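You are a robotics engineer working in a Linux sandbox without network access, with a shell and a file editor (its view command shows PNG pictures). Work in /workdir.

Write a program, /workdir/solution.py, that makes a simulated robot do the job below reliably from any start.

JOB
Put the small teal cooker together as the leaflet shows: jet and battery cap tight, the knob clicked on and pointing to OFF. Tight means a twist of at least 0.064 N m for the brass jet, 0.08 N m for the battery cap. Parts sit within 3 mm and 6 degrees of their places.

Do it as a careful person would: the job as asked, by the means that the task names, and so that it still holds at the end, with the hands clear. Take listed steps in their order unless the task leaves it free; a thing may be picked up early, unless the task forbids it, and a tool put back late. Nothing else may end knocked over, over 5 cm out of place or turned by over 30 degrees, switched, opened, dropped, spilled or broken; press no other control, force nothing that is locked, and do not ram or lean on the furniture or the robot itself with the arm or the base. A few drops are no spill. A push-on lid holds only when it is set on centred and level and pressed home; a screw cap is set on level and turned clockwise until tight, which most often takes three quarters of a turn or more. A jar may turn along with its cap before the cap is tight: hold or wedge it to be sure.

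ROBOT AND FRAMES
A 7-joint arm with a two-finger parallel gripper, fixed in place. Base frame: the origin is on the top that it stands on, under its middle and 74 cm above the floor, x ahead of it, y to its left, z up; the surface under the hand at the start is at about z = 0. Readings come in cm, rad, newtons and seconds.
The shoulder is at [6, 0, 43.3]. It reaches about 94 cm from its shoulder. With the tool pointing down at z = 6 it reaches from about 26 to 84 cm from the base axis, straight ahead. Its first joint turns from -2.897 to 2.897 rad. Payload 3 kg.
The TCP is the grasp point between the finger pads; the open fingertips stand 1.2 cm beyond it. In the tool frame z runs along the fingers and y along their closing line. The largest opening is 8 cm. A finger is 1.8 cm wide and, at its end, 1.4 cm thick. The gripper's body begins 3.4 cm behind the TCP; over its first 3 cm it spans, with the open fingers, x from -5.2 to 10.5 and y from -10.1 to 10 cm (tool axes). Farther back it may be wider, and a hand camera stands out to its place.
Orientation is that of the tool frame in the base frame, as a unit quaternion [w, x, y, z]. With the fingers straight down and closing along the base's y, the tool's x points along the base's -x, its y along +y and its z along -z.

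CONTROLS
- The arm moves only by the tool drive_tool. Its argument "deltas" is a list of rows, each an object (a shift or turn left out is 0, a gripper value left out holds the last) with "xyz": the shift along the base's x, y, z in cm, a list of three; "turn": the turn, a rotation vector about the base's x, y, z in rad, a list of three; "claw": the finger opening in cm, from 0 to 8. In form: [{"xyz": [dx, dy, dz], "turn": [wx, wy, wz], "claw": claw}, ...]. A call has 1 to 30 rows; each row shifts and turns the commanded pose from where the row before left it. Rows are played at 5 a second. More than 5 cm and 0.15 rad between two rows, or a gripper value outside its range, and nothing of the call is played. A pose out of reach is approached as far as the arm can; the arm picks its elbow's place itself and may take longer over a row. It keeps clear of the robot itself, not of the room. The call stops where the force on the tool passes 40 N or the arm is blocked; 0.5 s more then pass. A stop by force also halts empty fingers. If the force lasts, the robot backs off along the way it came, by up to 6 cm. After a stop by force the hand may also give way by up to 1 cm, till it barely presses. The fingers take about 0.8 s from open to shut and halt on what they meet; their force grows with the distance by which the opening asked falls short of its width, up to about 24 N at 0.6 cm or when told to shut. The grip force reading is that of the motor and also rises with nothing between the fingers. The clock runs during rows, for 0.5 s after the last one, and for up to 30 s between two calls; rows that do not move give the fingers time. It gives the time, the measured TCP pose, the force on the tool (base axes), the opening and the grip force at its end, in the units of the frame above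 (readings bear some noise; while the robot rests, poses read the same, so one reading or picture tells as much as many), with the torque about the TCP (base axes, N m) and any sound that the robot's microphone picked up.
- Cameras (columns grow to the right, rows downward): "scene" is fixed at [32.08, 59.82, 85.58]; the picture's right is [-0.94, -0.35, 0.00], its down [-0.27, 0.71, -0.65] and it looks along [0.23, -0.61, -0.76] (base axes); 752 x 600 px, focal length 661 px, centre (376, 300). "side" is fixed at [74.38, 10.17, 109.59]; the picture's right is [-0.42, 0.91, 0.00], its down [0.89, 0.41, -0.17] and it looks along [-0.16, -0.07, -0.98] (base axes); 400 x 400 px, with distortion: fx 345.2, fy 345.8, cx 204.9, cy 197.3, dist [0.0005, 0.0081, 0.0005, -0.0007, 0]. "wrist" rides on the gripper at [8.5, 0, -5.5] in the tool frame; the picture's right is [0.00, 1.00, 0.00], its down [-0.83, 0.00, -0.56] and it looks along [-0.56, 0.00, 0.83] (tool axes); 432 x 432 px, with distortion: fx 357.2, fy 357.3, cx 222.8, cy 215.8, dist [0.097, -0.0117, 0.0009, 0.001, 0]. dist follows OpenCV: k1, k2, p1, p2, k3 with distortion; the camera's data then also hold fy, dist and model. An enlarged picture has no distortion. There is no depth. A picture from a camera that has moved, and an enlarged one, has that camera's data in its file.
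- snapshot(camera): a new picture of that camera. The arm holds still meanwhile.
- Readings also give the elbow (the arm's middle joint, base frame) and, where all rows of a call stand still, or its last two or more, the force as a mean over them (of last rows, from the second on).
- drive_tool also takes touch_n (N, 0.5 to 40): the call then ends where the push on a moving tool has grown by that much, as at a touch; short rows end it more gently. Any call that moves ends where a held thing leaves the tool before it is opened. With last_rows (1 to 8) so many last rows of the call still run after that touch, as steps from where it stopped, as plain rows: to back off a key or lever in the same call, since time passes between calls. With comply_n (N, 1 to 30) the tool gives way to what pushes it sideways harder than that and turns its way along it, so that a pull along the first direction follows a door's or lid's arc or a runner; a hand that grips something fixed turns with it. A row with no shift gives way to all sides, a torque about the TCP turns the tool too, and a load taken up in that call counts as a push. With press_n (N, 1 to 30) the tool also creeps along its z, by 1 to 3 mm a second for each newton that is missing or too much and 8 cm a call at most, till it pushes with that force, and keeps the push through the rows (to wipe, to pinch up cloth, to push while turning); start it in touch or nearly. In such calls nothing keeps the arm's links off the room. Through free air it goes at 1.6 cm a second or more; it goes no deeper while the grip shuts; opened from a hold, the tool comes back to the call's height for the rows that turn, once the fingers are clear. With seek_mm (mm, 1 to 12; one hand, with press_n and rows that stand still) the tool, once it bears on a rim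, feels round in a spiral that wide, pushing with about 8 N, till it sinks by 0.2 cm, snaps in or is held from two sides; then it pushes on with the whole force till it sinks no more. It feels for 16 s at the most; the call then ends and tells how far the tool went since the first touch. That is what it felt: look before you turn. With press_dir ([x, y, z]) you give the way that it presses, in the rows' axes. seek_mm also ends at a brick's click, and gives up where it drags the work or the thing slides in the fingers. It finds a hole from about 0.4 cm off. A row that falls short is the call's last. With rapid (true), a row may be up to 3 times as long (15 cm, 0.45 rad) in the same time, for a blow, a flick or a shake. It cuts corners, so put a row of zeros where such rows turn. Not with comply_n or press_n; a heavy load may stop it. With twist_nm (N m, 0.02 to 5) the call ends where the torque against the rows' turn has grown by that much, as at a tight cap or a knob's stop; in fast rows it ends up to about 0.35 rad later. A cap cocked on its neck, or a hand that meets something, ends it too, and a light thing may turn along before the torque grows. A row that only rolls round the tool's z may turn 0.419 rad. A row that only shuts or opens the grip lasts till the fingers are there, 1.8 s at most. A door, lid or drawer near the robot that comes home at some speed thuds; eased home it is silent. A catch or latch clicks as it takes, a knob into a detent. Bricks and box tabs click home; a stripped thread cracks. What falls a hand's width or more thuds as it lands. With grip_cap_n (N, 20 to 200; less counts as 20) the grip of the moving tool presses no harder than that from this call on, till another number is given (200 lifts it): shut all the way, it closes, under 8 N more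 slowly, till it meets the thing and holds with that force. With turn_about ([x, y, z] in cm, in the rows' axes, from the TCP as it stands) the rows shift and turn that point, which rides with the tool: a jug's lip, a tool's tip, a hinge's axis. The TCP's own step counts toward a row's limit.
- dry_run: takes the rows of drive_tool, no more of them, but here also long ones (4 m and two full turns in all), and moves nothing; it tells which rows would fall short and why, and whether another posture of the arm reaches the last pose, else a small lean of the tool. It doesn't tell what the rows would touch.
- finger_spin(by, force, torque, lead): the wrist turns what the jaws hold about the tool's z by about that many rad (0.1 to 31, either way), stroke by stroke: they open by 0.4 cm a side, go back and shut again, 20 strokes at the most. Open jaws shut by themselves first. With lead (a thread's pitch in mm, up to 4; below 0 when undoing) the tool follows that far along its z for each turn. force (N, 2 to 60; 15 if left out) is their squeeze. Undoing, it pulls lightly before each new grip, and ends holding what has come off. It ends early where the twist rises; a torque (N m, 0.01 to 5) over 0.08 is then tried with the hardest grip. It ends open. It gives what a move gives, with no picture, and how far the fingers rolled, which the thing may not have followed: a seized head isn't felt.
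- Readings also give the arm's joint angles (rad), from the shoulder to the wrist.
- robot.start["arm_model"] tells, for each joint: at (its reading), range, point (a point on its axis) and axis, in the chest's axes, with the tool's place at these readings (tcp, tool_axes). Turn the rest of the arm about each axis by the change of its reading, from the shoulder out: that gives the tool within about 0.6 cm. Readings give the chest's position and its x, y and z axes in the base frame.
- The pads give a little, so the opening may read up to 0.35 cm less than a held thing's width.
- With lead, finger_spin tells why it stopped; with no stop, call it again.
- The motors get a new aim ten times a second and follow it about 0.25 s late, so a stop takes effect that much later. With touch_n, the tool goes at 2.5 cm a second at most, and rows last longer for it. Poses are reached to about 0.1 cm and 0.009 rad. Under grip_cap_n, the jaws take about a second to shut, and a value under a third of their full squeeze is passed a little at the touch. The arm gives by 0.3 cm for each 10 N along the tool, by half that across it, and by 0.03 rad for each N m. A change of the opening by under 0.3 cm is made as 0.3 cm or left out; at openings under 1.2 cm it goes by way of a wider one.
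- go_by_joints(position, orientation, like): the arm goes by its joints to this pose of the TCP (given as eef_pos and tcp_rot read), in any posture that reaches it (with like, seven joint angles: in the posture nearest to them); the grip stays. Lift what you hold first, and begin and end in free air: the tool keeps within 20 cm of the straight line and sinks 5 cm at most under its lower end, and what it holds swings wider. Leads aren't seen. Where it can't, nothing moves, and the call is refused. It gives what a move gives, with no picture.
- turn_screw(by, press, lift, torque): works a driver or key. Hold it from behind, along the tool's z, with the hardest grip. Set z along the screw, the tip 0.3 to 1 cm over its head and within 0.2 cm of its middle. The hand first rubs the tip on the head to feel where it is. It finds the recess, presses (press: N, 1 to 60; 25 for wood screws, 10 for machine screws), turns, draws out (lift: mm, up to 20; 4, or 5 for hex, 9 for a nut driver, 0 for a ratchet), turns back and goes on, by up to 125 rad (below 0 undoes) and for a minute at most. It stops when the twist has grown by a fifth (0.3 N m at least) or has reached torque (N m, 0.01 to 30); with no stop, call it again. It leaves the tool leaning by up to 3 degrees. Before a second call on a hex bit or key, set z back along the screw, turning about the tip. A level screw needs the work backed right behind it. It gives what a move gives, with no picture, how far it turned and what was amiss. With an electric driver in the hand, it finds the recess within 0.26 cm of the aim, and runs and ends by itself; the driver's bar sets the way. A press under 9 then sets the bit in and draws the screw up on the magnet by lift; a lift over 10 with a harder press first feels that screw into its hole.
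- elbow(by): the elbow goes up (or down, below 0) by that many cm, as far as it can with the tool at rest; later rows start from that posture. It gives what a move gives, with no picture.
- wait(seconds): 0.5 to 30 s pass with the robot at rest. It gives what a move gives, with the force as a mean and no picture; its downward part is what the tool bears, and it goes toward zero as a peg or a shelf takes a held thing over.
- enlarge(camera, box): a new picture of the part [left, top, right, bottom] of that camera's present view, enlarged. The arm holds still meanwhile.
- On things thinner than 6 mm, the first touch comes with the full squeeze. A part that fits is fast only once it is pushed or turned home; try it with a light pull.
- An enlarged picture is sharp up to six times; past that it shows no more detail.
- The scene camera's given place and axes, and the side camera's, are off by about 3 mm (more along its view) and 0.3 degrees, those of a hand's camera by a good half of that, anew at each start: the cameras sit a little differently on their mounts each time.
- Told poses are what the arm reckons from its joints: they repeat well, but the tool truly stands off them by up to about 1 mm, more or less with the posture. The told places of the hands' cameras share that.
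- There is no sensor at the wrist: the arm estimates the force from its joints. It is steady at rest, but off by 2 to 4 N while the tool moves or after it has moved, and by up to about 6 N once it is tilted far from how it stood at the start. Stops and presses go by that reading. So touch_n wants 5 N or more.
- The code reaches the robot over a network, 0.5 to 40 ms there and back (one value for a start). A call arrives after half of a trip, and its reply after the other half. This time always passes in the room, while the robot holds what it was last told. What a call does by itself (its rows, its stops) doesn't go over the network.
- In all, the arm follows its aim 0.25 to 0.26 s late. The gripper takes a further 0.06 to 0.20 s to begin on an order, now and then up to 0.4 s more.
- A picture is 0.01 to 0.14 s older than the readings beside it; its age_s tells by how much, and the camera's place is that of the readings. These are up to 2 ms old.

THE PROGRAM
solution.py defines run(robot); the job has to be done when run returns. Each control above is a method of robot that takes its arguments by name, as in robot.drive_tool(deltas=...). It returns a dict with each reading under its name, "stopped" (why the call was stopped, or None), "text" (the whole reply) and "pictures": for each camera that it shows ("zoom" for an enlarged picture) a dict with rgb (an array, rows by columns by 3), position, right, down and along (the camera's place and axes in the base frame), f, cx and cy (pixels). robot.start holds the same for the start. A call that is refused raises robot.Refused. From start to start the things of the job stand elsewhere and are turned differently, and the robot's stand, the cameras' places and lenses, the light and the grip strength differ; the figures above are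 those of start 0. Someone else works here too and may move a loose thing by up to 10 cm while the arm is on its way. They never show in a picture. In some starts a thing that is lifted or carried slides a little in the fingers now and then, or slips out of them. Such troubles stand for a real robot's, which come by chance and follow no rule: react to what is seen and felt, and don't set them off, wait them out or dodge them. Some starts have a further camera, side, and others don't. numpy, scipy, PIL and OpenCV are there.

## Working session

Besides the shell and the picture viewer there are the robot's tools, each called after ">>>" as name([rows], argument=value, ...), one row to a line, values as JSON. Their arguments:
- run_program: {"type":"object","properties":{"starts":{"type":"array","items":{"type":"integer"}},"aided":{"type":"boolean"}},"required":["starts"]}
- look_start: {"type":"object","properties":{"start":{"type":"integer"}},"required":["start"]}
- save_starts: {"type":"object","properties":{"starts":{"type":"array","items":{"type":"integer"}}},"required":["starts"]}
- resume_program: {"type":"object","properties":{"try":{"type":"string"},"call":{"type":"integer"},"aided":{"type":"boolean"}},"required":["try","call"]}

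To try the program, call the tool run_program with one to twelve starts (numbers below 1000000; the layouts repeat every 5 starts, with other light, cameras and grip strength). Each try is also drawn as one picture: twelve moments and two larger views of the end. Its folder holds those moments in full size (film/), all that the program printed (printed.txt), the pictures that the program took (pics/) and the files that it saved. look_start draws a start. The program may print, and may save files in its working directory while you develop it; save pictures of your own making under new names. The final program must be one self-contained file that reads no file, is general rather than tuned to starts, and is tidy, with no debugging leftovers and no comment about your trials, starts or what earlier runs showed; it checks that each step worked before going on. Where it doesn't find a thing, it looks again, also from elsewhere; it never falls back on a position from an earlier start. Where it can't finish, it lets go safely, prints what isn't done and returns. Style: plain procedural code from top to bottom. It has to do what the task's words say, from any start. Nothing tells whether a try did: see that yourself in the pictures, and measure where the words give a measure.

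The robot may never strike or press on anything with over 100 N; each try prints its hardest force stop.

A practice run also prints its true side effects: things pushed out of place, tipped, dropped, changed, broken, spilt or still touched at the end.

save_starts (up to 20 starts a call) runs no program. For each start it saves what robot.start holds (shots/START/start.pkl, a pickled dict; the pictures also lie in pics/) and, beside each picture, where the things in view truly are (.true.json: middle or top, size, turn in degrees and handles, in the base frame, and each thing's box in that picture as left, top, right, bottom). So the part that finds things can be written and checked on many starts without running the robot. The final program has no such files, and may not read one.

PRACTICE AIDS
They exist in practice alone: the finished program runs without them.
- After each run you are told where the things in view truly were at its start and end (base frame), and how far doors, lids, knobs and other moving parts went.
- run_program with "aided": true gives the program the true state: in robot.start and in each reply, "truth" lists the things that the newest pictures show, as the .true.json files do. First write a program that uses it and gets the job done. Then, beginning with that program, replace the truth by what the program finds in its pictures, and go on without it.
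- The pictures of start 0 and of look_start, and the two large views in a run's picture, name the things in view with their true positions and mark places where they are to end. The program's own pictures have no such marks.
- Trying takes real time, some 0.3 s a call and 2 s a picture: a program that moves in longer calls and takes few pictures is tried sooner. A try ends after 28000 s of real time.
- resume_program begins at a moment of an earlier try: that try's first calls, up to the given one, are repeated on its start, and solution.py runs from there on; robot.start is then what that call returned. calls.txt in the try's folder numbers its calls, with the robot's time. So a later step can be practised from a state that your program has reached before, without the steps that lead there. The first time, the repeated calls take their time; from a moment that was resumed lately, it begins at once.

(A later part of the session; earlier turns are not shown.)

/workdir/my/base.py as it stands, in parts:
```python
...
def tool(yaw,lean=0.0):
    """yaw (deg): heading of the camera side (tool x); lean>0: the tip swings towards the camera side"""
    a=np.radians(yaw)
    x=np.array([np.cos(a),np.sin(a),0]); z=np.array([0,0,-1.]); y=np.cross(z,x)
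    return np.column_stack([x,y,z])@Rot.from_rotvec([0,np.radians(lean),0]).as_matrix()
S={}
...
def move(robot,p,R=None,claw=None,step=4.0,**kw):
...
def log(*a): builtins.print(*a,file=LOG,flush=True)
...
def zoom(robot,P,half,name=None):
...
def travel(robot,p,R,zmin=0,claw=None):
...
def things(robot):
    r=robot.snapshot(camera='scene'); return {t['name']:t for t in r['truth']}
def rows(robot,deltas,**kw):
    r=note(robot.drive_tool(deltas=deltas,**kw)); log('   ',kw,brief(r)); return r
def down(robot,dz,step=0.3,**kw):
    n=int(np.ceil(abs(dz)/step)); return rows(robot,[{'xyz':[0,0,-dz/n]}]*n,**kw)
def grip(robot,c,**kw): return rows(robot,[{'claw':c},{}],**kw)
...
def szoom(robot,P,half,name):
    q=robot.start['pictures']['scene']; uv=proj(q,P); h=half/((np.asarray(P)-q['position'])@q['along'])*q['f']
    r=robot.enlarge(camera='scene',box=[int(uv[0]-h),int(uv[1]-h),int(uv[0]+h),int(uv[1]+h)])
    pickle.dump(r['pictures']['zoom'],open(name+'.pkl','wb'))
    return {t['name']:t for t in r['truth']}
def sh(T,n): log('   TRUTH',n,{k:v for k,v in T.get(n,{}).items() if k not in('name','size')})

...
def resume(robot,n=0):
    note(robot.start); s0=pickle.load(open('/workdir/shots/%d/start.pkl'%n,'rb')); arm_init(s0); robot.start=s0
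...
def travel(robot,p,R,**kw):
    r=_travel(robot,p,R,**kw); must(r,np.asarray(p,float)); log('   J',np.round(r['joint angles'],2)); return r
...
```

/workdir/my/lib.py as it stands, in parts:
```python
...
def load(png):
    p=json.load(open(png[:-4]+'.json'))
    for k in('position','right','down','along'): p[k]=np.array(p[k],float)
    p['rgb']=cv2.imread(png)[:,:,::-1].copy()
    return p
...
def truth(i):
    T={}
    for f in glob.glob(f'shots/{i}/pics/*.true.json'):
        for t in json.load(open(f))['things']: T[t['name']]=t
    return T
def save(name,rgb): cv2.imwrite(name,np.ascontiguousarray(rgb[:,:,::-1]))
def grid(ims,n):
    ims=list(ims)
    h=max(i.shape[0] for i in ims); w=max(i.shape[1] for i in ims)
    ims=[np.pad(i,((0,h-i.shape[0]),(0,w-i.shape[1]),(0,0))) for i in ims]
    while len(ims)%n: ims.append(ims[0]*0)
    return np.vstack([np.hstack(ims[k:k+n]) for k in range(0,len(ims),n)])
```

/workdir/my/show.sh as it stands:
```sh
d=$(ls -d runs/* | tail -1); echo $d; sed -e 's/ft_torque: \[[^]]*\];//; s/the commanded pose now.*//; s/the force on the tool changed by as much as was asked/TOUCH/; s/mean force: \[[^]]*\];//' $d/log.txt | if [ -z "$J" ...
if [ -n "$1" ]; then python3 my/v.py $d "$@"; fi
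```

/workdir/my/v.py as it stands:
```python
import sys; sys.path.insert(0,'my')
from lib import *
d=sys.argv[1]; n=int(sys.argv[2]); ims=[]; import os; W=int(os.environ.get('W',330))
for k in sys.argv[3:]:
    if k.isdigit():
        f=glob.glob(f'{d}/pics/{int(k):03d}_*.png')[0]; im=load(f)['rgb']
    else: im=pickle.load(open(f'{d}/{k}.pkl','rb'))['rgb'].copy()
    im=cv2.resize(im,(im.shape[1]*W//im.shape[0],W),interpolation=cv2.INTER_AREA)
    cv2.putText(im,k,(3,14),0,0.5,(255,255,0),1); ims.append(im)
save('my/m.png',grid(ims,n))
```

>>> resume_program(try="016_start0", call=189, aided=true)

```text
start 0: the program ran to its end; ended at 489 s after 42 calls; force stops 0; side effects: sv rest is still touched; picture: runs/017_start0/film.png
truly, at the start (base frame, cm): small teal cooker middle [49.9, -8.3, 4.2], turned 136.0 degrees; mixing tube middle [39.9, 11.6, 3.1], turned 138.0 degrees; copper air collar middle [33.7, 16.9, 1.7], turned 138.0 degrees; spill dish middle [27.7, 5.4, 1.8], turned 138.0 degrees; burner cup middle [26.2, 22.3, 2.1], turned 138.0 degrees; brass flame ring middle [42.1, 19.8, 1.9], turned 138.0 degrees; black burner disc middle [35.0, 25.9, 1.7], turned 138.0 degrees; black pot rest middle [65.6, -31.6, 4.3], turned 135.0 degrees; spark battery middle [15.4, 11.0, 3.5], turned 138.0 degrees; chrome dial ring middle [83.0, -25.7, 1.5], turned 135.0 degrees; brass jet middle [71.0, -13.7, 1.9], turned 135.0 degrees; battery cap middle [20.0, 16.0, 2.4], turned 138.0 degrees; pointer knob middle [76.9, -19.6, 2.3], turned 135.0 degrees; cooker leaflet middle [29.3, -29.4, 13.3], turned 132.0 degrees
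truly, at the end (base frame, cm): small teal cooker middle [49.9, -8.3, 4.2], turned 136.0 degrees; mixing tube middle [48.5, -9.7, 6.1], turned 139.0 degrees; spill dish middle [48.6, -9.6, 6.3], turned 139.0 degrees; burner cup middle [48.6, -9.6, 8.3], turned 138.0 degrees; brass flame ring middle [48.6, -9.6, 9.6], turned 138.0 degrees; black burner disc middle [48.7, -9.7, 10.5], turned 138.0 degrees; black pot rest middle [65.5, -31.6, 7.1], turned 135.0 degrees; chrome dial ring middle [53.2, 5.2, 6.7], turned -111.0 degrees; battery cap middle [63.3, -4.7, 8.0], turned 136.0 degrees; pointer knob middle [53.2, 5.1, 8.6], turned 136.0 degrees; cooker parts board middle [69.4, -27.7, 0.5], turned 135.0 degrees; cooker leaflet middle [29.3, -29.4, 13.3], turned 132.0 degrees
```

```bash
cd /workdir; sh my/show.sh 5 knob_held knob_over knob_h knob_h2 knob_left rest0 rest1 rest2 rest3
```

```text
runs/017_start0
   J [-0.38  1.07  0.15  1.28 -0.19  0.8  -0.96]
    {} time_s: 444.9; eef_pos: [76.86, -19.64, 3.64]; contact_force: [1.6, 0.2, 0.1];   opening: 1.24; grip_force: 23.6; 
knob held time_s: 447.9; eef_pos: [76.86, -19.62, 7.65]; contact_force: [1.5, 2.0, 0.0];   opening: 1.24; grip_force: 23.6; 
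OFF (array([-0.07, -0.04, -0.14]), array([0.004, 0.002, 0.003]))
   J [-0.13  0.38  0.2   2.45 -0.24  0.32 -0.52]
STOP time_s: 455.5; eef_pos: [53.3, 5.12, 10.81]; contact_force: [1.0, -0.2, 0.6];  opening: 1.24; grip_force: 24.1; ; stopped in row 11: TOUCH; 
knob seat 8.16
    {} time_s: 456.2; eef_pos: [53.3, 5.12, 10.81]; contact_force: [0.3, -0.3, 3.6];  opening: 1.24; grip_force: 23.3; 
    {} time_s: 457.0; eef_pos: [53.3, 5.12, 10.8]; contact_force: [-0.6, -0.5, 5.9];  opening: 1.24; grip_force: 23.6; 
    {} time_s: 457.7; eef_pos: [53.3, 5.12, 10.8]; contact_force: [-1.5, -0.6, 8.6];  opening: 1.24; grip_force: 24.0; 
    {} time_s: 458.4; eef_pos: [53.3, 5.12, 10.8]; contact_force: [-2.5, -0.7, 11.2];  opening: 1.24; grip_force: 23.9; 
    {} time_s: 459.1; eef_pos: [53.3, 5.11, 10.79]; contact_force: [-4.6, -1.1, 16.9];  opening: 1.24; grip_force: 24.3; 
    {} time_s: 459.9; eef_pos: [53.31, 5.11, 10.78]; contact_force: [-5.1, -1.1, 18.9];  opening: 1.24; grip_force: 24.4; 
    {} time_s: 460.6; eef_pos: [53.33, 5.12, 10.76]; contact_force: [-4.6, -2.9, 20.6];  opening: 1.24; grip_force: 24.2; 
    {} time_s: 461.3; eef_pos: [53.36, 5.14, 10.73]; contact_force: [-4.7, -2.5, 22.5];  opening: 1.27; grip_force: 23.6; 
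    {} time_s: 462.1; eef_pos: [53.39, 5.15, 10.7]; contact_force: [-5.0, -0.1, 25.3];  opening: 1.24; grip_force: 23.9; 
    {} time_s: 462.8; eef_pos: [53.39, 5.16, 10.69]; contact_force: [-6.3, -0.3, 28.3];  opening: 1.24; grip_force: 24.2; 
    {} time_s: 463.5; eef_pos: [53.38, 5.16, 10.68]; contact_force: [-7.3, -0.4, 30.8];  opening: 1.24; grip_force: 24.1; 
   TRUTH pointer knob {'centre': [53.4, 5.2, 9.4], 'yaw': 136.0, 'tilt': 3, 'foot_top_z': [8.0, 10.9]}
OFF (array([-0.01,  0.  , -0.71]), array([-0.003, -0.003, -0.002]))
time_s: 465.5; eef_pos: [53.37, 5.16, 10.67]; contact_force: [-0.9, 0.2, 12.6];  opening: 1.24; grip_force: 24.3; 
    {} time_s: 467.1; eef_pos: [53.36, 5.16, 10.67]; contact_force: [1.6, -0.3, 1.4];   opening: 3.06; grip_force: 0.1; 
OFF (array([-0.12, -0.02, -0.52]), array([ 0.006,  0.001, -0.002]))
   TRUTH pointer knob {'centre': [53.2, 5.1, 8.6], 'yaw': 136.0, 'tilt': 0, 'foot_top_z': [7.3, 9.9]}
   J [-0.34  0.65 -0.12  1.9   0.14  0.6   0.22]
time_s: 477.5; eef_pos: [61.96, -27.97, 7.4]; contact_force: [1.9, 0.3, 1.0];   opening: 3.06; grip_force: 0.0; 
    {} time_s: 478.8; eef_pos: [61.96, -27.97, 7.39]; contact_force: [2.0, 0.2, 1.0];   opening: 0.6; grip_force: 24.2; 
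time_s: 482.9; eef_pos: [61.95, -27.86, 10.21]; contact_force: [2.8, 0.3, -1.8];   opening: 0.6; grip_force: 23.8; 
   TRUTH black pot rest {'centre': [65.5, -31.6, 7.1], 'yaw': 135.0, 'tilt': 0, 'foot_top_z': [3.8, 10.5]}
time_s: 488.5; eef_pos: [61.95, -27.86, 10.21]; contact_force: [2.9, 0.3, -1.8];   opening: 0.6; grip_force: 24.2; 
   TRUTH black pot rest {'centre': [65.5, -31.6, 7.1], 'yaw': 135.0, 'tilt': 0, 'foot_top_z': [3.8, 10.5]}
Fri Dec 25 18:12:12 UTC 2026
```

View /workdir/my/m.png

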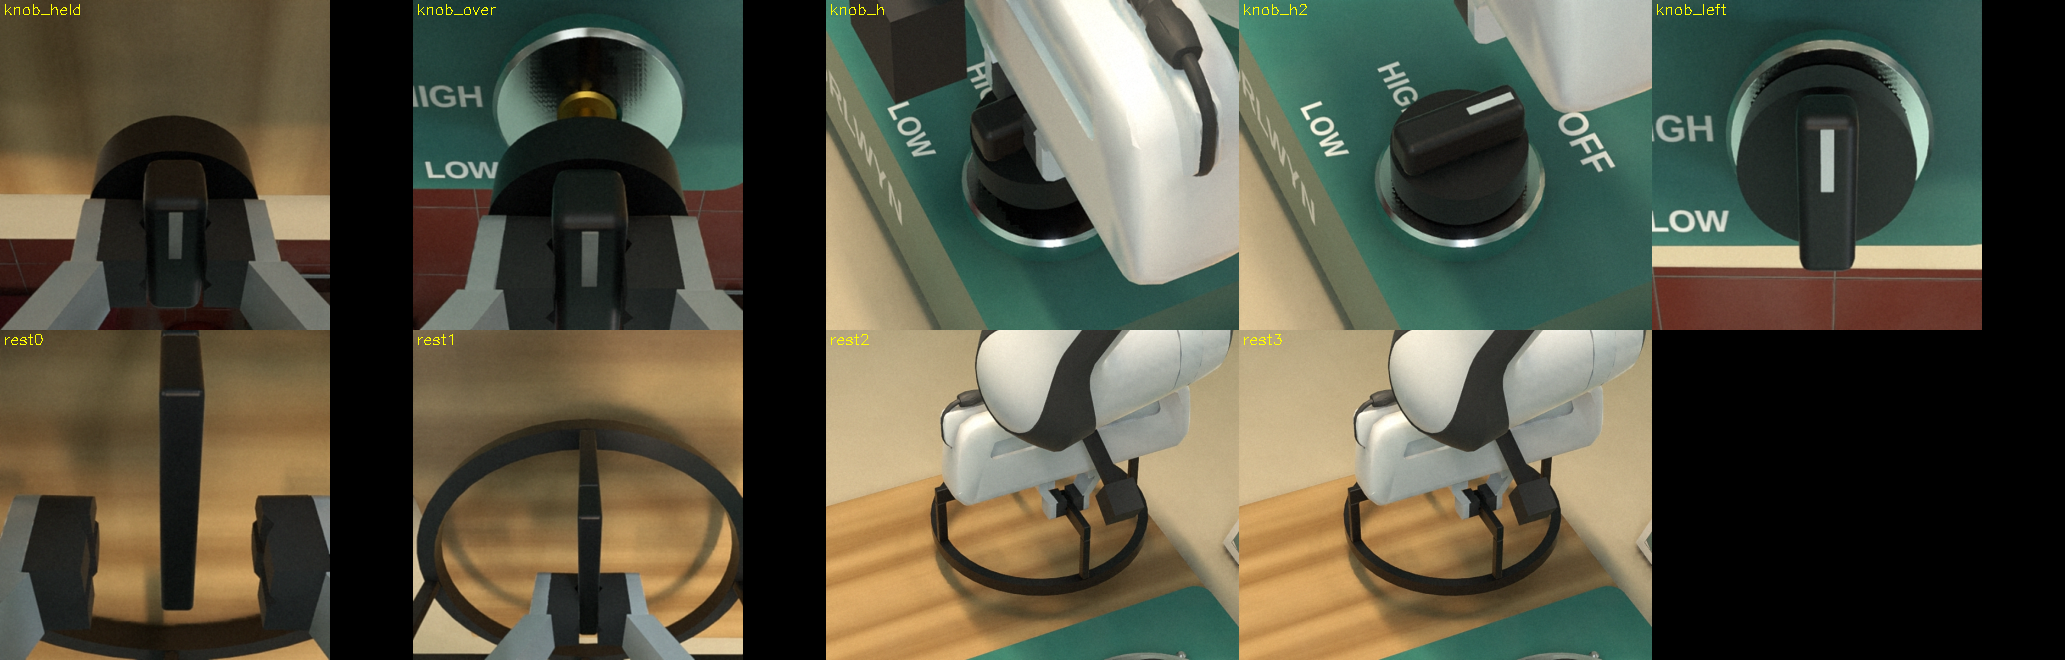

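```bash
cd /workdir; sed -n '210,222p' runs/017_start0/calls.txt; cat > my/e1.py <<'E'
def run(robot):
    resume(robot)
    BT=[63.25,-4.61]; ST=[53.24,5.15]; B=np.array([48.62,-9.63])
    R=tool(226); P=np.array([*ST,0]); grip(robot,0)
    move(robot,P+12*Z,R);move(robot,P+12*Z,R); move(robot,P+10*Z,R,step=0.15,touch_n=5); log('knob top',S['p'][2])
    for k in range(14):
        r=down(robot,0.12); 
        if r['contact_force'][2]>30 or r['stopped']: break
    rows(robot,[{'xyz':[0,0,3]}]*2); sh(szoom(robot,P+8*Z,5,'knob_h2'),'pointer knob')
    C=np.array([65.6,-31.6]); a=np.radians(135); xy=C+5.2*np.array([np.cos(a),np.sin(a)])
    R=tool(135); P=np.array([*xy,7.3])
    travel(robot,P+8*Z,R,zmin=18,claw=3); move(robot,P,R,step=0.5,touch_n=6); grip(robot,0)
    move(robot,P+3*Z,R,step=0.5); move(robot,P+13*Z,R,step=1.5)
    a=np.radians(136); xy=B+5.2*np.array([np.cos(a),np.sin(a)]); R=tool(136); P=np.array([*xy,12.5])
    move(robot,P+7.8*Z,R,step=1.5); move(robot,P+1.5*Z,R,step=1); zoom(robot,P,12,'rest1')
    move(robot,P-0.5*Z,R,step=0.1,touch_n=6); log(S['p'][2]-6.3); grip(robot,3); move(robot,P+8*Z,R); sh(szoom(robot,[*B,7],18,'rest3'),'black pot rest')
E
cat my/base.py my/e1.py > solution.py
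```

```text
210 460.6 s drive_tool
211 461.3 s drive_tool
212 462.1 s drive_tool
213 462.8 s drive_tool
214 463.5 s drive_tool
215 463.6 s enlarge
216 465.5 s drive_tool
217 467.1 s drive_tool
218 468.2 s drive_tool
219 468.2 s enlarge
220 468.3 s enlarge
221 472.0 s drive_tool
222 475.9 s drive_tool
```

>>> resume_program(try="017_start0", call=218, aided=true)

```text
start 0: the program ran to its end; ended at 508 s after 29 calls; force stops 0; side effects: none; picture: runs/018_start0/film.png
truly, at the start (base frame, cm): small teal cooker middle [49.9, -8.3, 4.2], turned 136.0 degrees; mixing tube middle [39.9, 11.6, 3.1], turned 138.0 degrees; copper air collar middle [33.7, 16.9, 1.7], turned 138.0 degrees; spill dish middle [27.7, 5.4, 1.8], turned 138.0 degrees; burner cup middle [26.2, 22.3, 2.1], turned 138.0 degrees; brass flame ring middle [42.1, 19.8, 1.9], turned 138.0 degrees; black burner disc middle [35.0, 25.9, 1.7], turned 138.0 degrees; black pot rest middle [65.6, -31.6, 4.3], turned 135.0 degrees; spark battery middle [15.4, 11.0, 3.5], turned 138.0 degrees; chrome dial ring middle [83.0, -25.7, 1.5], turned 135.0 degrees; brass jet middle [71.0, -13.7, 1.9], turned 135.0 degrees; battery cap middle [20.0, 16.0, 2.4], turned 138.0 degrees; pointer knob middle [76.9, -19.6, 2.3], turned 135.0 degrees; cooker leaflet middle [29.3, -29.4, 13.3], turned 132.0 degrees
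truly, at the end (base frame, cm): small teal cooker middle [49.9, -8.3, 4.2], turned 136.0 degrees; mixing tube middle [48.5, -9.7, 6.1], turned 139.0 degrees; copper air collar middle [48.6, -9.7, 5.1], turned 139.0 degrees; spill dish middle [48.6, -9.6, 6.3], turned 139.0 degrees; burner cup middle [48.6, -9.6, 8.3], turned 138.0 degrees; brass flame ring middle [48.6, -9.6, 9.6], turned 138.0 degrees; black burner disc middle [48.7, -9.7, 10.5], turned 138.0 degrees; black pot rest middle [48.6, -9.7, 9.5], turned 136.0 degrees; chrome dial ring middle [53.2, 5.2, 6.7], turned -111.0 degrees; battery cap middle [63.3, -4.7, 8.0], turned 136.0 degrees; pointer knob middle [53.2, 5.1, 8.5], turned 136.0 degrees; cooker leaflet middle [29.3, -29.4, 13.3], turned 132.0 degrees; cooker parts board middle [30.0, 14.0, 1.1], turned 138.0 degrees; cooker parts board middle [69.4, -27.7, 0.5], turned 135.0 degrees
```

```bash
cd /workdir; W=500 sh my/show.sh 3 knob_h2 rest1 rest3
```

```text
runs/018_start0
    {} time_s: 469.5; eef_pos: [53.24, 5.13, 18.18]; contact_force: [1.1, 0.7, -0.4];   opening: 0.0; grip_force: 16.8; 
STOP time_s: 473.5; eef_pos: [53.28, 5.18, 11.16]; contact_force: [0.9, -1.1, 1.5];  opening: 0.0; grip_force: 16.8; ; stopped in row 9: TOUCH; 
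knob top 11.16
    {} time_s: 474.2; eef_pos: [53.29, 5.18, 11.15]; contact_force: [0.7, -1.3, 3.1];  opening: 0.0; grip_force: 16.7; 
    {} time_s: 474.9; eef_pos: [53.32, 5.18, 11.15]; contact_force: [0.1, -1.3, 5.9];  opening: 0.0; grip_force: 17.2; 
    {} time_s: 475.7; eef_pos: [53.31, 5.18, 11.15]; contact_force: [0.8, -0.7, 7.9];  opening: 0.0; grip_force: 17.0; 
    {} time_s: 476.4; eef_pos: [53.33, 5.18, 11.14]; contact_force: [-1.2, -0.3, 13.7];  opening: 0.0; grip_force: 16.5; 
    {} time_s: 477.1; eef_pos: [53.33, 5.19, 11.13]; contact_force: [-1.8, -0.5, 16.4];  opening: 0.0; grip_force: 16.5; 
    {} time_s: 477.9; eef_pos: [53.35, 5.17, 11.12]; contact_force: [-2.7, -0.6, 18.6];  opening: 0.0; grip_force: 16.5; 
    {} time_s: 478.6; eef_pos: [53.33, 5.19, 11.03]; contact_force: [-4.2, -0.8, 19.2];  opening: 0.0; grip_force: 16.2; ; heard: snap
    {} time_s: 479.3; eef_pos: [53.33, 5.19, 11.03]; contact_force: [-6.7, -1.9, 22.2];  opening: 0.0; grip_force: 16.3; 
    {} time_s: 480.1; eef_pos: [53.34, 5.19, 11.03]; contact_force: [-7.3, -2.2, 24.5];  opening: 0.0; grip_force: 16.7; 
    {} time_s: 480.8; eef_pos: [53.34, 5.19, 11.03]; contact_force: [-6.9, -1.3, 29.3];  opening: 0.0; grip_force: 16.7; 
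    {} time_s: 481.5; eef_pos: [53.35, 5.19, 11.03]; contact_force: [-8.0, -1.3, 32.0];  opening: 0.0; grip_force: 16.5; 
    {} time_s: 482.4; eef_pos: [53.28, 5.13, 15.84]; contact_force: [2.1, 1.0, -0.7];  opening: 0.0; grip_force: 16.6; 
   TRUTH pointer knob {'centre': [53.2, 5.1, 8.5], 'yaw': 136.0, 'tilt': 0, 'foot_top_z': [7.2, 9.8]}
   J [-0.34  0.65 -0.12  1.91  0.15  0.59  0.22]
    {} time_s: 491.3; eef_pos: [61.88, -27.88, 7.28]; contact_force: [1.8, 1.8, 1.4];   opening: 0.6; grip_force: 24.2; 
STOP time_s: 505.7; eef_pos: [44.86, -6.06, 12.51]; contact_force: [2.2, -0.6, -2.9];  opening: 0.6; grip_force: 24.2; ; stopped in row 18: TOUCH; 
6.21
    {} time_s: 506.8; eef_pos: [44.87, -6.06, 12.51]; contact_force: [2.3, -0.4, -0.4];   opening: 2.99; grip_force: 0.1; 
   TRUTH black pot rest {'centre': [48.6, -9.7, 9.5], 'yaw': 136.0, 'tilt': 0, 'foot_top_z': [6.2, 12.8]}
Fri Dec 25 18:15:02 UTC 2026
```

View /workdir/my/m.png

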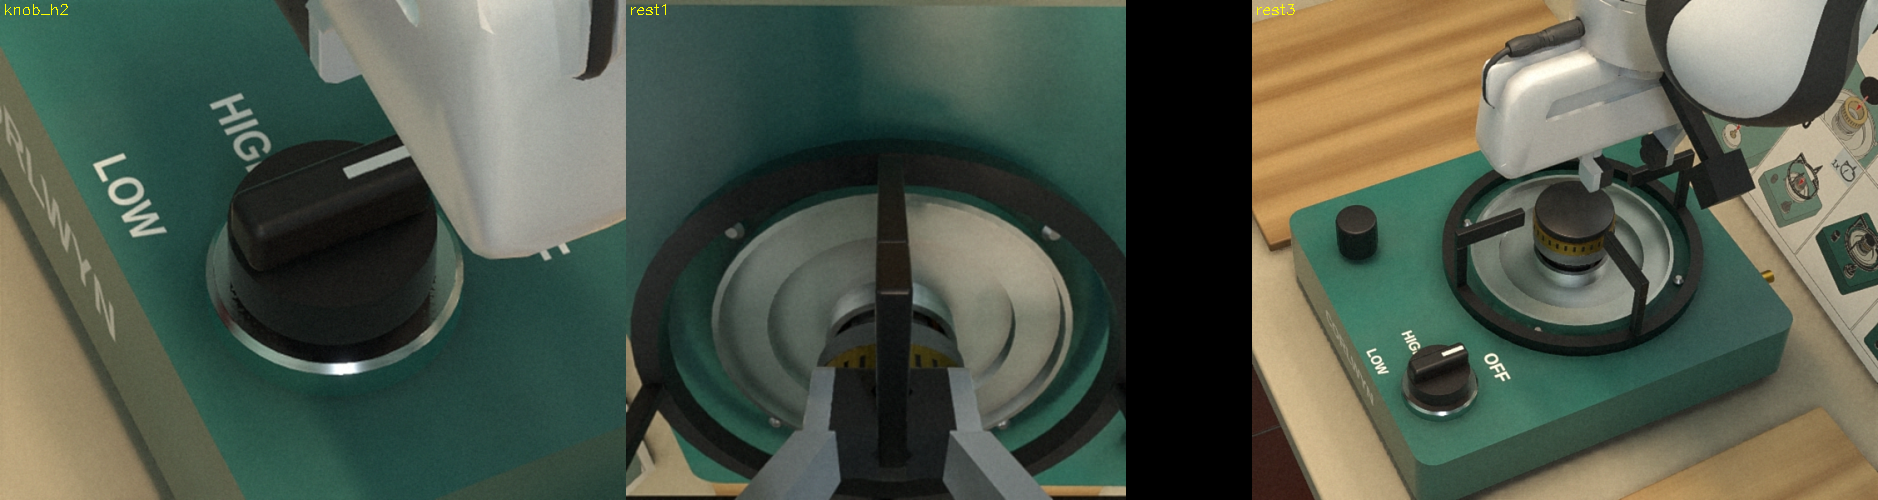

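```bash
cd /workdir
mkdir -p src; cat > src/a_head.py <<'E'
"""Put the small gas cooker together in the order of its leaflet.

Lengths are in cm. A pose is a 4 x 4 matrix in the base frame. The frame of a part lies in the middle of its
underside. The cooker's frame lies on the table under the burner, with y towards the cooker's back.
"""
from types import SimpleNamespace

import cv2
import numpy as np
from scipy.ndimage import maximum_filter
from scipy.optimize import least_squares
from scipy.spatial.transform import Rotation


class Setback(Exception):
    """A move or a look did not turn out as planned; the step may be tried anew."""


# ---------------------------------------------------------------------------------------------- poses

def shift(x=0.0, y=0.0, z=0.0):
    pose = np.eye(4)
    pose[:3, 3] = x, y, z
    return pose


def turn(x=0.0, y=0.0, z=0.0):
    """A turn by a rotation vector given in degrees."""
    pose = np.eye(4)
    pose[:3, :3] = Rotation.from_rotvec([x, y, z], degrees=True).as_matrix()
    return pose


def offsets(steps):
    """Poses for rows of three shifts and a rotation vector in degrees."""
    steps = np.atleast_2d(steps)
    poses = np.tile(np.eye(4), (len(steps), 1, 1))
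    poses[:, :3, :3] = Rotation.from_rotvec(steps[:, 3:], degrees=True).as_matrix()
    poses[:, :3, 3] = steps[:, :3]
    return poses


def place_of(pose):
    return pose[:3, 3]


def heading(pose):
    return np.degrees(np.arctan2(pose[1, 0], pose[0, 0]))


def tilt(pose):
    return np.degrees(np.arccos(np.clip(pose[2, 2], -1, 1)))


def level(pose):
    return shift(*place_of(pose)) @ turn(z=heading(pose))


def rotation_between(first, second):
    return Rotation.from_matrix(second[:3, :3] @ first[:3, :3].T).as_rotvec()


def apart(first, second):
    """The distance between two poses as seen from above."""
    return np.linalg.norm(first[:2, 3] - second[:2, 3])


def moved(pose, points):
    return points @ np.swapaxes(pose[..., :3, :3], -1, -2) + pose[..., None, :3, 3]


def tool_axes(yaw, lean=0.0):
    """Fingers down, the camera's side towards yaw, the fingertips swung to that side by lean."""
    return turn(z=yaw) @ turn(x=180) @ turn(y=lean)


def lattice(*axes):
    return np.stack(np.meshgrid(*axes, indexing='ij'), -1).reshape(-1, len(axes))


E
cat > src/b_shapes.py <<'E'
# ---------------------------------------------------------------------------------------------- shapes

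def outline(corners):
    """The sides of a closed polygon."""
    return list(zip(corners, corners[1:] + corners[:1]))


def rectangle(x0, x1, half_width, z):
    return outline([(x0, -half_width, z), (x1, -half_width, z), (x1, half_width, z), (x0, half_width, z)])


def repeated(lines, count):
    """Lines repeated evenly round the z axis."""
    return [moved(turn(z=360 * k / count), np.array(line, float)) for k in range(count) for line in lines]


def make_shape(profile, smooth=(), lines=(), boxes=(), period=0):
    """A thing turned from a profile of (radius, height) corners, with straight edges and boxes added.

    Each corner gives a round edge, except those whose numbers are listed as smooth. The thing looks the same
    again after a turn by period degrees; 0 stands for any turn.
    """
    points, tangents = [], []
    for number, (radius, z) in enumerate(profile):
        if radius > 0 and number not in smooth:
            angles = np.linspace(0, 2 * np.pi, int(24 + 16 * min(radius, 4)), endpoint=False)
            points.append(np.column_stack([radius * np.cos(angles), radius * np.sin(angles), z + 0 * angles]))
            tangents.append(np.column_stack([-np.sin(angles), np.cos(angles), 0 * angles]))
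    round_count = sum(map(len, points))
    for start, end in np.array(lines, float):
        length = np.linalg.norm(end - start)
        along = np.linspace(0.12, 0.88, int(3 + 4 * min(length, 3)))
        points.append(start + np.outer(along, end - start))
        tangents.append(np.tile((end - start) / length, (len(along), 1)))
    points = np.vstack(points)
    section = np.zeros((500, 600), np.uint8)
    cv2.fillPoly(section, [np.round(np.array(profile) * 50).astype(np.int32)], 1)
    return SimpleNamespace(points=points, tangents=np.vstack(tangents), is_round=np.arange(len(points)) < round_count,
                           section=cv2.erode(section, np.ones((3, 3), np.uint8)), boxes=boxes, period=period,
                           radius=max(radius for radius, _ in profile), height=points[:, 2].max())


SHAPES = {
    'jet': make_shape(
        [(0, 0), (0.7, 0), (0.7, 1.3), (0.59, 1.3), (0.35, 1.7), (0, 1.7)], smooth=(1, 2), period=60,
        lines=repeated([((-0.4, 0.7, z), (0.4, 0.7, z)) for z in (0, 1.3)], 6)),
    'mixing tube': make_shape(
        [(1.28, 0), (2.17, 0), (2.17, 0.38), (1.7, 0.38), (1.7, 4.05), (1.55, 4.2), (1.28, 4.2)], period=90,
        lines=repeated(outline([(1.64, -0.5, 0.94), (1.64, 0.5, 0.94), (1.64, 0.5, 2.46), (1.64, -0.5, 2.46)]), 4)),
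    'air collar': make_shape([(1.78, 0), (2.135, 0), (2.135, 1.4), (1.88, 1.4), (1.78, 1.3)]),
    'spill dish': make_shape(
        [(2.46, 0), (5.3, 0), (5.3, 0.68), (7.34, 0.68), (7.34, 1.6), (7.08, 1.6), (7.08, 0.95), (5.1, 0.95),
         (5.1, 0.3), (2.72, 0.3), (2.72, 1.6), (2.46, 1.6)]),
    'burner cup': make_shape(
        [(1.8, 0), (2.17, 0), (2.17, 1.05), (2.915, 1.05), (2.915, 2.1), (2.6, 2.1), (2.5, 1.98), (2.5, 1.35),
         (1.1, 1.35), (1.1, 1.05), (1.8, 1.05)]),
    'flame ring': make_shape([(1.89, 0), (2.43, 0), (2.43, 0.6), (2.91, 0.6), (2.91, 1.7), (2.0, 1.7), (1.89, 1.6)]),
    'burner disc': make_shape([(0, 0), (1.8, 0), (1.8, 0.6), (2.79, 0.6), (2.79, 1.2), (0, 1.45)]),
    'battery': make_shape(
        [(0, 0), (0.7, 0), (0.7, 3.36), (0.7, 4.85), (0.65, 4.9), (0.25, 4.9), (0.25, 5.0), (0, 5.0)]),
    'battery cap': make_shape([(0, 0), (1.43, 0), (1.43, 2.7), (1.3, 2.8), (0, 2.8)]),
    'dial ring': make_shape([(0.88, 0), (2.6, 0), (2.6, 0.72), (2.47, 0.9), (0.88, 0.9)]),
    'knob': make_shape(
        [(0, 0), (2.11, 0), (2.11, 1.28), (0, 1.28)], period=360, boxes=[((-2.1, -0.66, 1.2), (2.1, 0.66, 2.5))],
        lines=rectangle(0.35, 1.85, 0.14, 2.62) + [((-1.9, y, 1.28), (1.9, y, 1.28)) for y in (-0.7, 0.7)]),
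    'pot rest': make_shape(
        [(8.45, 0), (9.45, 0), (9.45, 1.0), (8.45, 1.0)], period=90, lines=repeated(rectangle(4.2, 9.4, 0.28, 6.6), 4)),
    'boss': make_shape(
        [(0, 0), (8, 0), (8, 2.2), (5.55, 2.2), (5.55, 0.01), (1.2, 0.01), (1.2, 0.88), (1.06, 1.0), (0.3, 1.0),
         (0.3, 1.5), (0, 1.5)], smooth=(1, 2)),
    'stem': make_shape([(0, 0), (0.8, 0), (0.8, 0.8), (0.7, 0.9), (0.33, 0.9), (0.33, 2.0), (0.245, 2.1), (0, 2.1)]),
    'battery tube': make_shape([(0.79, 0), (1.06, 0), (1.06, 1.6), (0.87, 1.6), (0.79, 1.5)], smooth=(0,)),
}


E
cat > src/d_vision.py <<'E'
# ---------------------------------------------------------------------------------------------- fitting shapes

def project(view, points):
    local = (points - place_of(view.pose)) @ view.pose[:3, :3]
    return local[..., :2] / np.maximum(local[..., 2:], 0.1) * view.f + view.centre


def sample(image, pixels):
    flat = pixels.reshape(-1, 2).astype(np.float32) - 0.5
    rows = np.resize(flat, (len(flat) // 1000 + 1, 1000, 2))
    values = cv2.remap(image, rows, None, cv2.INTER_LINEAR).reshape(len(rows) * 1000, -1)
    return values[:len(flat)].reshape(*pixels.shape[:-1], -1)


def edge_field(view, blur):
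    """The picture's colour gradients as a structure tensor, scaled so that an edge reads alike at any blur."""
    if blur not in view.fields:
        image = cv2.GaussianBlur(np.sqrt(view.rgb.astype(np.float32) + 4), (0, 0), blur) * blur / 8
        gx, gy = cv2.Sobel(image, cv2.CV_32F, 1, 0), cv2.Sobel(image, cv2.CV_32F, 0, 1)
        view.fields[blur] = np.dstack([(gx * gx).sum(2), (gx * gy).sum(2), (gy * gy).sum(2)])
    return view.fields[blur]


def drawn_edges(view, poses, points, tangents):
    """Where edge points fall in the picture, and the edges' normals there."""
    pixels = project(view, moved(poses, points))
    along = project(view, moved(poses, points + 0.01 * tangents)) - pixels
    along /= np.linalg.norm(along, axis=-1, keepdims=True) + 1e-9
    return pixels, np.stack([along[..., 1], -along[..., 0]], -1)


def contrasts(field, pixels, normals):
    """The picture's contrast across and along expected edges."""
    xx, xy, yy = np.moveaxis(sample(field, pixels), -1, 0)
    nx, ny = normals[..., 0], normals[..., 1]
    across = np.maximum(xx * nx * nx + 2 * xy * nx * ny + yy * ny * ny, 0)
    return np.sqrt(across), np.sqrt(np.maximum(xx + yy - across, 0))


def support(view, poses, points, tangents, blur):
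    """For each pose, how well the picture bears out these edge points: about 0 for nothing, up to 1."""
    scores = []
    for batch in np.array_split(poses, len(poses) * len(points) // 200000 + 1):
        across, along = contrasts(edge_field(view, blur), *drawn_edges(view, batch, points, tangents))
        scores.append(((across - along) / (across + along + 0.25)).sum(-1) / max(len(points), 1))
    return np.concatenate(scores)


def inside(shape, pose, points):
    local = moved(np.linalg.inv(pose), points)
    column, row = (np.hypot(local[..., 0], local[..., 1]) * 50 + 0.5).astype(int), (local[..., 2] * 50 + 0.5).astype(int)
    rows, columns = shape.section.shape
    hit = (local[..., 2] > 0) & (shape.section[np.clip(row, 0, rows - 1), np.minimum(column, columns - 1)] > 0)
    for low, high in shape.boxes:
        hit |= ((local > low) & (local < high)).all(-1)
    return hit


def in_sight(view, shape, pose, others=()):
    """Which of a shape's edge points the camera can see past the shape itself, the robot and other things."""
    points = moved(pose, shape.points)
    rays = place_of(view.pose) - points
    lengths = np.linalg.norm(rays, axis=1)[:, None]
    spots = points[:, None] + np.minimum(np.geomspace(0.08, 30, 60) / lengths, 1)[..., None] * rays[:, None]
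    hidden = inside(shape, pose, spots)
    for other_shape, other_pose in others:
        hidden |= inside(other_shape, other_pose, spots)
    for box_pose, low, high in view.screens:
        hidden |= box_distance(box_pose, low, high, spots) < 0
    pixels = project(view, points)
    return ~hidden.any(1) & ((pixels > 3) & (pixels < np.array(view.rgb.shape[1::-1]) - 3)).all(1)


def polish(view, shape, pose, guess, reach, others):
    """Draw a pose onto the nearest edges in the picture; reach tells how far it may stray from the guess."""
    nudge = np.array([0.01, 0.01, 0.01, 0.1, 0.1, 0.1])
    for blur, width in ((2, 6), (1.2, 3), (1.2, 2)):
        seen = in_sight(view, shape, pose, others)
        if seen.sum() < 12:
            return pose, 0.0
        points, tangents = shape.points[seen], shape.tangents[seen]
        across = np.linspace(-width, width, 25)
        for _ in range(4):
            pixels, normals = drawn_edges(view, pose, points, tangents)
            strength, sideways = contrasts(edge_field(view, blur), pixels[:, None] + across[:, None] * normals[:, None],
                                           normals[:, None])
            is_peak = (strength[:, 1:-1] > strength[:, :-2]) & (strength[:, 1:-1] >= strength[:, 2:])
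            merit = is_peak * (np.maximum(strength - sideways, 0) / (strength + 0.25))[:, 1:-1]
            merit *= np.exp(-0.5 * (across[1:-1] / width) ** 2)
            gaps = across[1:-1][merit.argmax(1)]
            weights = merit.max(1) / np.sqrt(1 + (3 * gaps / width) ** 2) / 4
            slopes = ((project(view, moved(pose @ offsets(np.diag(nudge)), points)) - pixels) * normals).sum(-1).T / nudge
            stray = np.linalg.inv(guess) @ pose
            stray = np.r_[place_of(stray), np.degrees(rotation_between(np.eye(4), stray))]
            matrix = np.vstack([slopes * weights[:, None], np.diag(1 / reach)])
            pose = pose @ offsets(np.linalg.lstsq(matrix, np.r_[gaps * weights, -stray / reach], rcond=None)[0])[0]
    return pose, support(view, pose[None], points, tangents, 1.2)[0]


def best_turn(view, shape, pose, others):
    """The turn about its own axis at which a shape's straight edges fit best."""
    straight = ~shape.is_round
    best = (-np.inf, pose)
    for angle in np.arange(-shape.period / 2, shape.period / 2, 15):
        seen = straight & in_sight(view, shape, pose @ turn(z=angle + 7.5), others)
        poses = pose @ offsets(lattice([0], [0], [0], [0], [0], angle + np.arange(0, 15, 1.5)))
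        scores = support(view, poses, shape.points[seen], shape.tangents[seen], 2) * seen.sum() / (seen.sum() + 10)
        best = max(best, (scores.max(), poses[scores.argmax()]), key=lambda pair: pair[0])
    return best[1]


def fit(view, name, guess, reach, others=()):
    """The pose at which a shape fits the picture best, and its score.

    reach gives the search's range along (cm) and about (degrees) the guess's own axes.
    """
    shape, reach = SHAPES[name], np.maximum(np.array(reach, float), 1e-3)
    any_turn = shape.period > 0 and reach[5] >= shape.period / 2
    seen = in_sight(view, shape, guess, others) & (shape.is_round | (not any_turn))
    if seen.sum() < 12:
        return guess, 0.0
    pixel = np.linalg.norm(place_of(guess) - place_of(view.pose)) / view.f
    blur = 3 if shape.radius / pixel > 30 else 2
    step = 1.6 * blur * pixel * np.r_[1, 1, 1.3, np.full(3, 75 / max(shape.radius, shape.height))]
    counts = (reach / step + 0.3).astype(int) * [1, 1, 1, 1, 1, not any_turn]
    steps = lattice(*[np.arange(-count, count + 1) * size for count, size in zip(counts, step)])
    poses = guess @ offsets(steps)
    few = np.flatnonzero(seen)[::seen.sum() // 120 + 1]
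    scores = support(view, poses, shape.points[few], shape.tangents[few], blur)
    peaks = np.flatnonzero(scores == maximum_filter(scores.reshape(2 * counts + 1), 3).ravel())
    results = []
    for index in peaks[np.argsort(-scores[peaks])][:3]:
        pose = best_turn(view, shape, poses[index], others) if any_turn else poses[index]
        anchor = guess @ turn(z=heading(np.linalg.inv(guess) @ pose)) if any_turn else guess
        results.append(polish(view, shape, pose, anchor, reach, others))
    return max(results, key=lambda result: result[1])


def box_distance(pose, low, high, points):
    """The distance of points from a box, below 0 inside it."""
    local = moved(np.linalg.inv(pose), points)
    beyond = np.maximum(np.array(low) - local, local - np.array(high))
    return np.linalg.norm(np.maximum(beyond, 0), axis=-1) + np.minimum(beyond.max(-1), 0)


E
cat > my/vt.py <<'E'
import sys; sys.path.insert(0,'/workdir/my')
from lib import load,truth,save,grid
import pickle,glob,json,time
for f in sorted(glob.glob('/workdir/src/[a-z]_*.py')): exec(open(f).read())
np.set_printoptions(precision=2,suppress=True,linewidth=160)
def mkview(p,corr=np.eye(4)):
    pose=np.eye(4); pose[:3,:3]=np.column_stack([p['right'],p['down'],p['along']]); pose[:3,3]=p['position']
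    return SimpleNamespace(rgb=p['rgb'],pose=pose@corr,f=p['f'],centre=np.array([p['cx'],p['cy']]),fields={},screens=[])
def draw(view,name,pose,others=(),scale=1,txt=''):
    im=cv2.resize(view.rgb,None,fx=scale,fy=scale,interpolation=cv2.INTER_CUBIC); im=(255*(im/255.)**0.7).astype(np.uint8)
    s=SHAPES[name]; seen=in_sight(view,s,pose,others)
    for u in project(view,moved(pose,s.points[seen]))*scale: cv2.circle(im,(int(u[0]*16-8),int(u[1]*16-8)),14,(255,0,255),-1,cv2.LINE_AA,4)
    cv2.putText(im,txt,(3,14),0,0.5,(255,255,0),1); return im
FULL={'jet':'brass jet','mixing tube':'mixing tube','air collar':'copper air collar','spill dish':'spill dish','burner cup':'burner cup','flame ring':'brass flame ring','burner disc':'black burner disc','battery':'spark battery','battery cap':'battery cap','dial ring':'chrome dial ring','knob':'pointer knob','pot rest':'black pot rest'}
E
cat > my/t.py <<'E'
exec(open('/workdir/my/vt.py').read())
T=truth(0); print(np.load('my/cal0.npy'))
K=dict(zip(FULL,'jet tube collar dish cup ring disc battery cap dial knob rest'.split())); K.update({'boss':'boss','stem':'stem','battery tube':'btube'})
G={n:shift(*T[f]['centre'][:2],1)@turn(z=T[f]['yaw']) for n,f in FULL.items()}
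G.update({'boss':shift(48.62,-9.63,4),'stem':shift(53.24,5.15,6.2),'battery tube':shift(63.25,-4.61,6.2)})
for kind in('top','side'):
  ims=[]
  for n,k in K.items():
    f=sorted(glob.glob(f'runs/00[56]_start0/{k}_{kind}.pkl'))[-1]; v=mkview(pickle.load(open(f,'rb')))
    t=time.time(); p,s=fit(v,n,G[n],[.6,.6,.1,.2,.2,180 if SHAPES[n].period else 0]); 
    print(kind,n,np.round(place_of(p)-place_of(G[n]),2),'%.1f'%heading(p),'s %.2f t %.2f'%(s,time.time()-t))
    ims.append(draw(v,n,p,txt=n))
  save(f'my/m_{kind}.png',grid(ims,5))
E
python3 my/t.py
```

```text
[-0.06 -0.19  0.02  0.   -0.    0.  ]
top jet [ 0.04 -0.15  0.01] 101.3 s 0.67 t 0.09Traceback (most recent call last):
  File "/workdir/my/t.py", line 10, in <module>
    t=time.time(); p,s=fit(v,n,G[n],[.6,.6,.1,.2,.2,180 if SHAPES[n].period else 0]);
                       ~~~^^^^^^^^^^^^^^^^^^^^^^^^^^^^^^^^^^^^^^^^^^^^^^^^^^^^^^^^^^
  File "<string>", line 133, in fit
  File "<string>", line 107, in best_turn
  File "<string>", line 44, in support
  File "<string>", line 34, in contrasts
  File "<string>", line 12, in sample
ValueError: cannot reshape array of size 0 into shape (10,0,newaxis)
```

View /workdir/my/m_side.png

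```text
The path /workdir/my/m_side.png does not exist. Please provide a valid path.
```

```bash
cd /workdir; sed -i 's/return values\[:len(flat)\].reshape(\*pixels.shape\[:-1\], -1)/return values[:len(flat)].reshape(*pixels.shape[:-1], values.shape[1])/' src/d_vision.py; python3 my/t.py
```

```text
[-0.06 -0.19  0.02  0.   -0.    0.  ]
top jet [ 0.04 -0.15  0.01] 101.3 s 0.67 t 0.09
top mixing tube [-0.05  0.29  0.07] 22.6 s 0.72 t 0.10
top air collar [-0.13  0.28  0.1 ] 138.0 s 0.64 t 0.08
top spill dish [-0.11  0.24  0.09] 138.0 s 0.58 t 0.06
top burner cup [-0.06  0.2   0.08] 138.0 s 0.67 t 0.09
top flame ring [-0.03  0.27  0.1 ] 138.0 s 0.69 t 0.08
top burner disc [-0.09  0.28  0.06] 138.0 s 0.79 t 0.06
top battery [-0.05  0.17 -0.  ] 138.0 s 0.75 t 0.06
top battery cap [-0.09  0.3   0.  ] 138.0 s 0.38 t 0.07
top dial ring [ 0.07 -0.12  0.07] 135.0 s 0.67 t 0.08
top knob [ 0.02 -0.11  0.02] -135.3 s 0.61 t 0.13
top pot rest [ 0.05 -0.13  0.03] 135.0 s 0.55 t 0.06
top boss [-0.04  0.2   0.02] -0.0 s 0.79 t 0.07
top stem [-0.03  0.21  0.03] -0.0 s 0.77 t 0.07
top battery tube [-0.04  0.21  0.02] -0.0 s 0.66 t 0.08
side jet [-0.03  0.31  0.01] 105.4 s 0.52 t 0.07
side mixing tube [ 0.11 -0.18  0.02] 135.9 s 0.61 t 0.11
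side air collar [ 0.03 -0.16  0.01] 138.0 s 0.63 t 0.07
side spill dish [ 0.01 -0.19 -0.02] 138.0 s 0.43 t 0.06
side burner cup [ 0.04 -0.19  0.01] 138.0 s 0.56 t 0.09
side flame ring [ 0.16 -0.14  0.  ] 138.0 s 0.60 t 0.08
side burner disc [ 0.08 -0.13 -0.03] 138.0 s 0.61 t 0.06
side battery [ 0.06 -0.22  0.  ] 138.0 s 0.38 t 0.07
side battery cap [ 0.11 -0.18 -0.  ] 138.0 s 0.44 t 0.07
side dial ring [ 0.02  0.29 -0.02] 135.0 s 0.57 t 0.07
side knob [-0.04  0.3  -0.  ] -130.8 s 0.54 t 0.14
side pot rest [-0.03  0.27 -0.03] 135.0 s 0.57 t 0.06
side boss [-0.04  0.21 -0.  ] 0.0 s 0.45 t 0.07
side stem [0.01 0.24 0.  ] 0.0 s 0.55 t 0.07
side battery tube [-0.02  0.21  0.  ] 0.0 s 0.68 t 0.07
```

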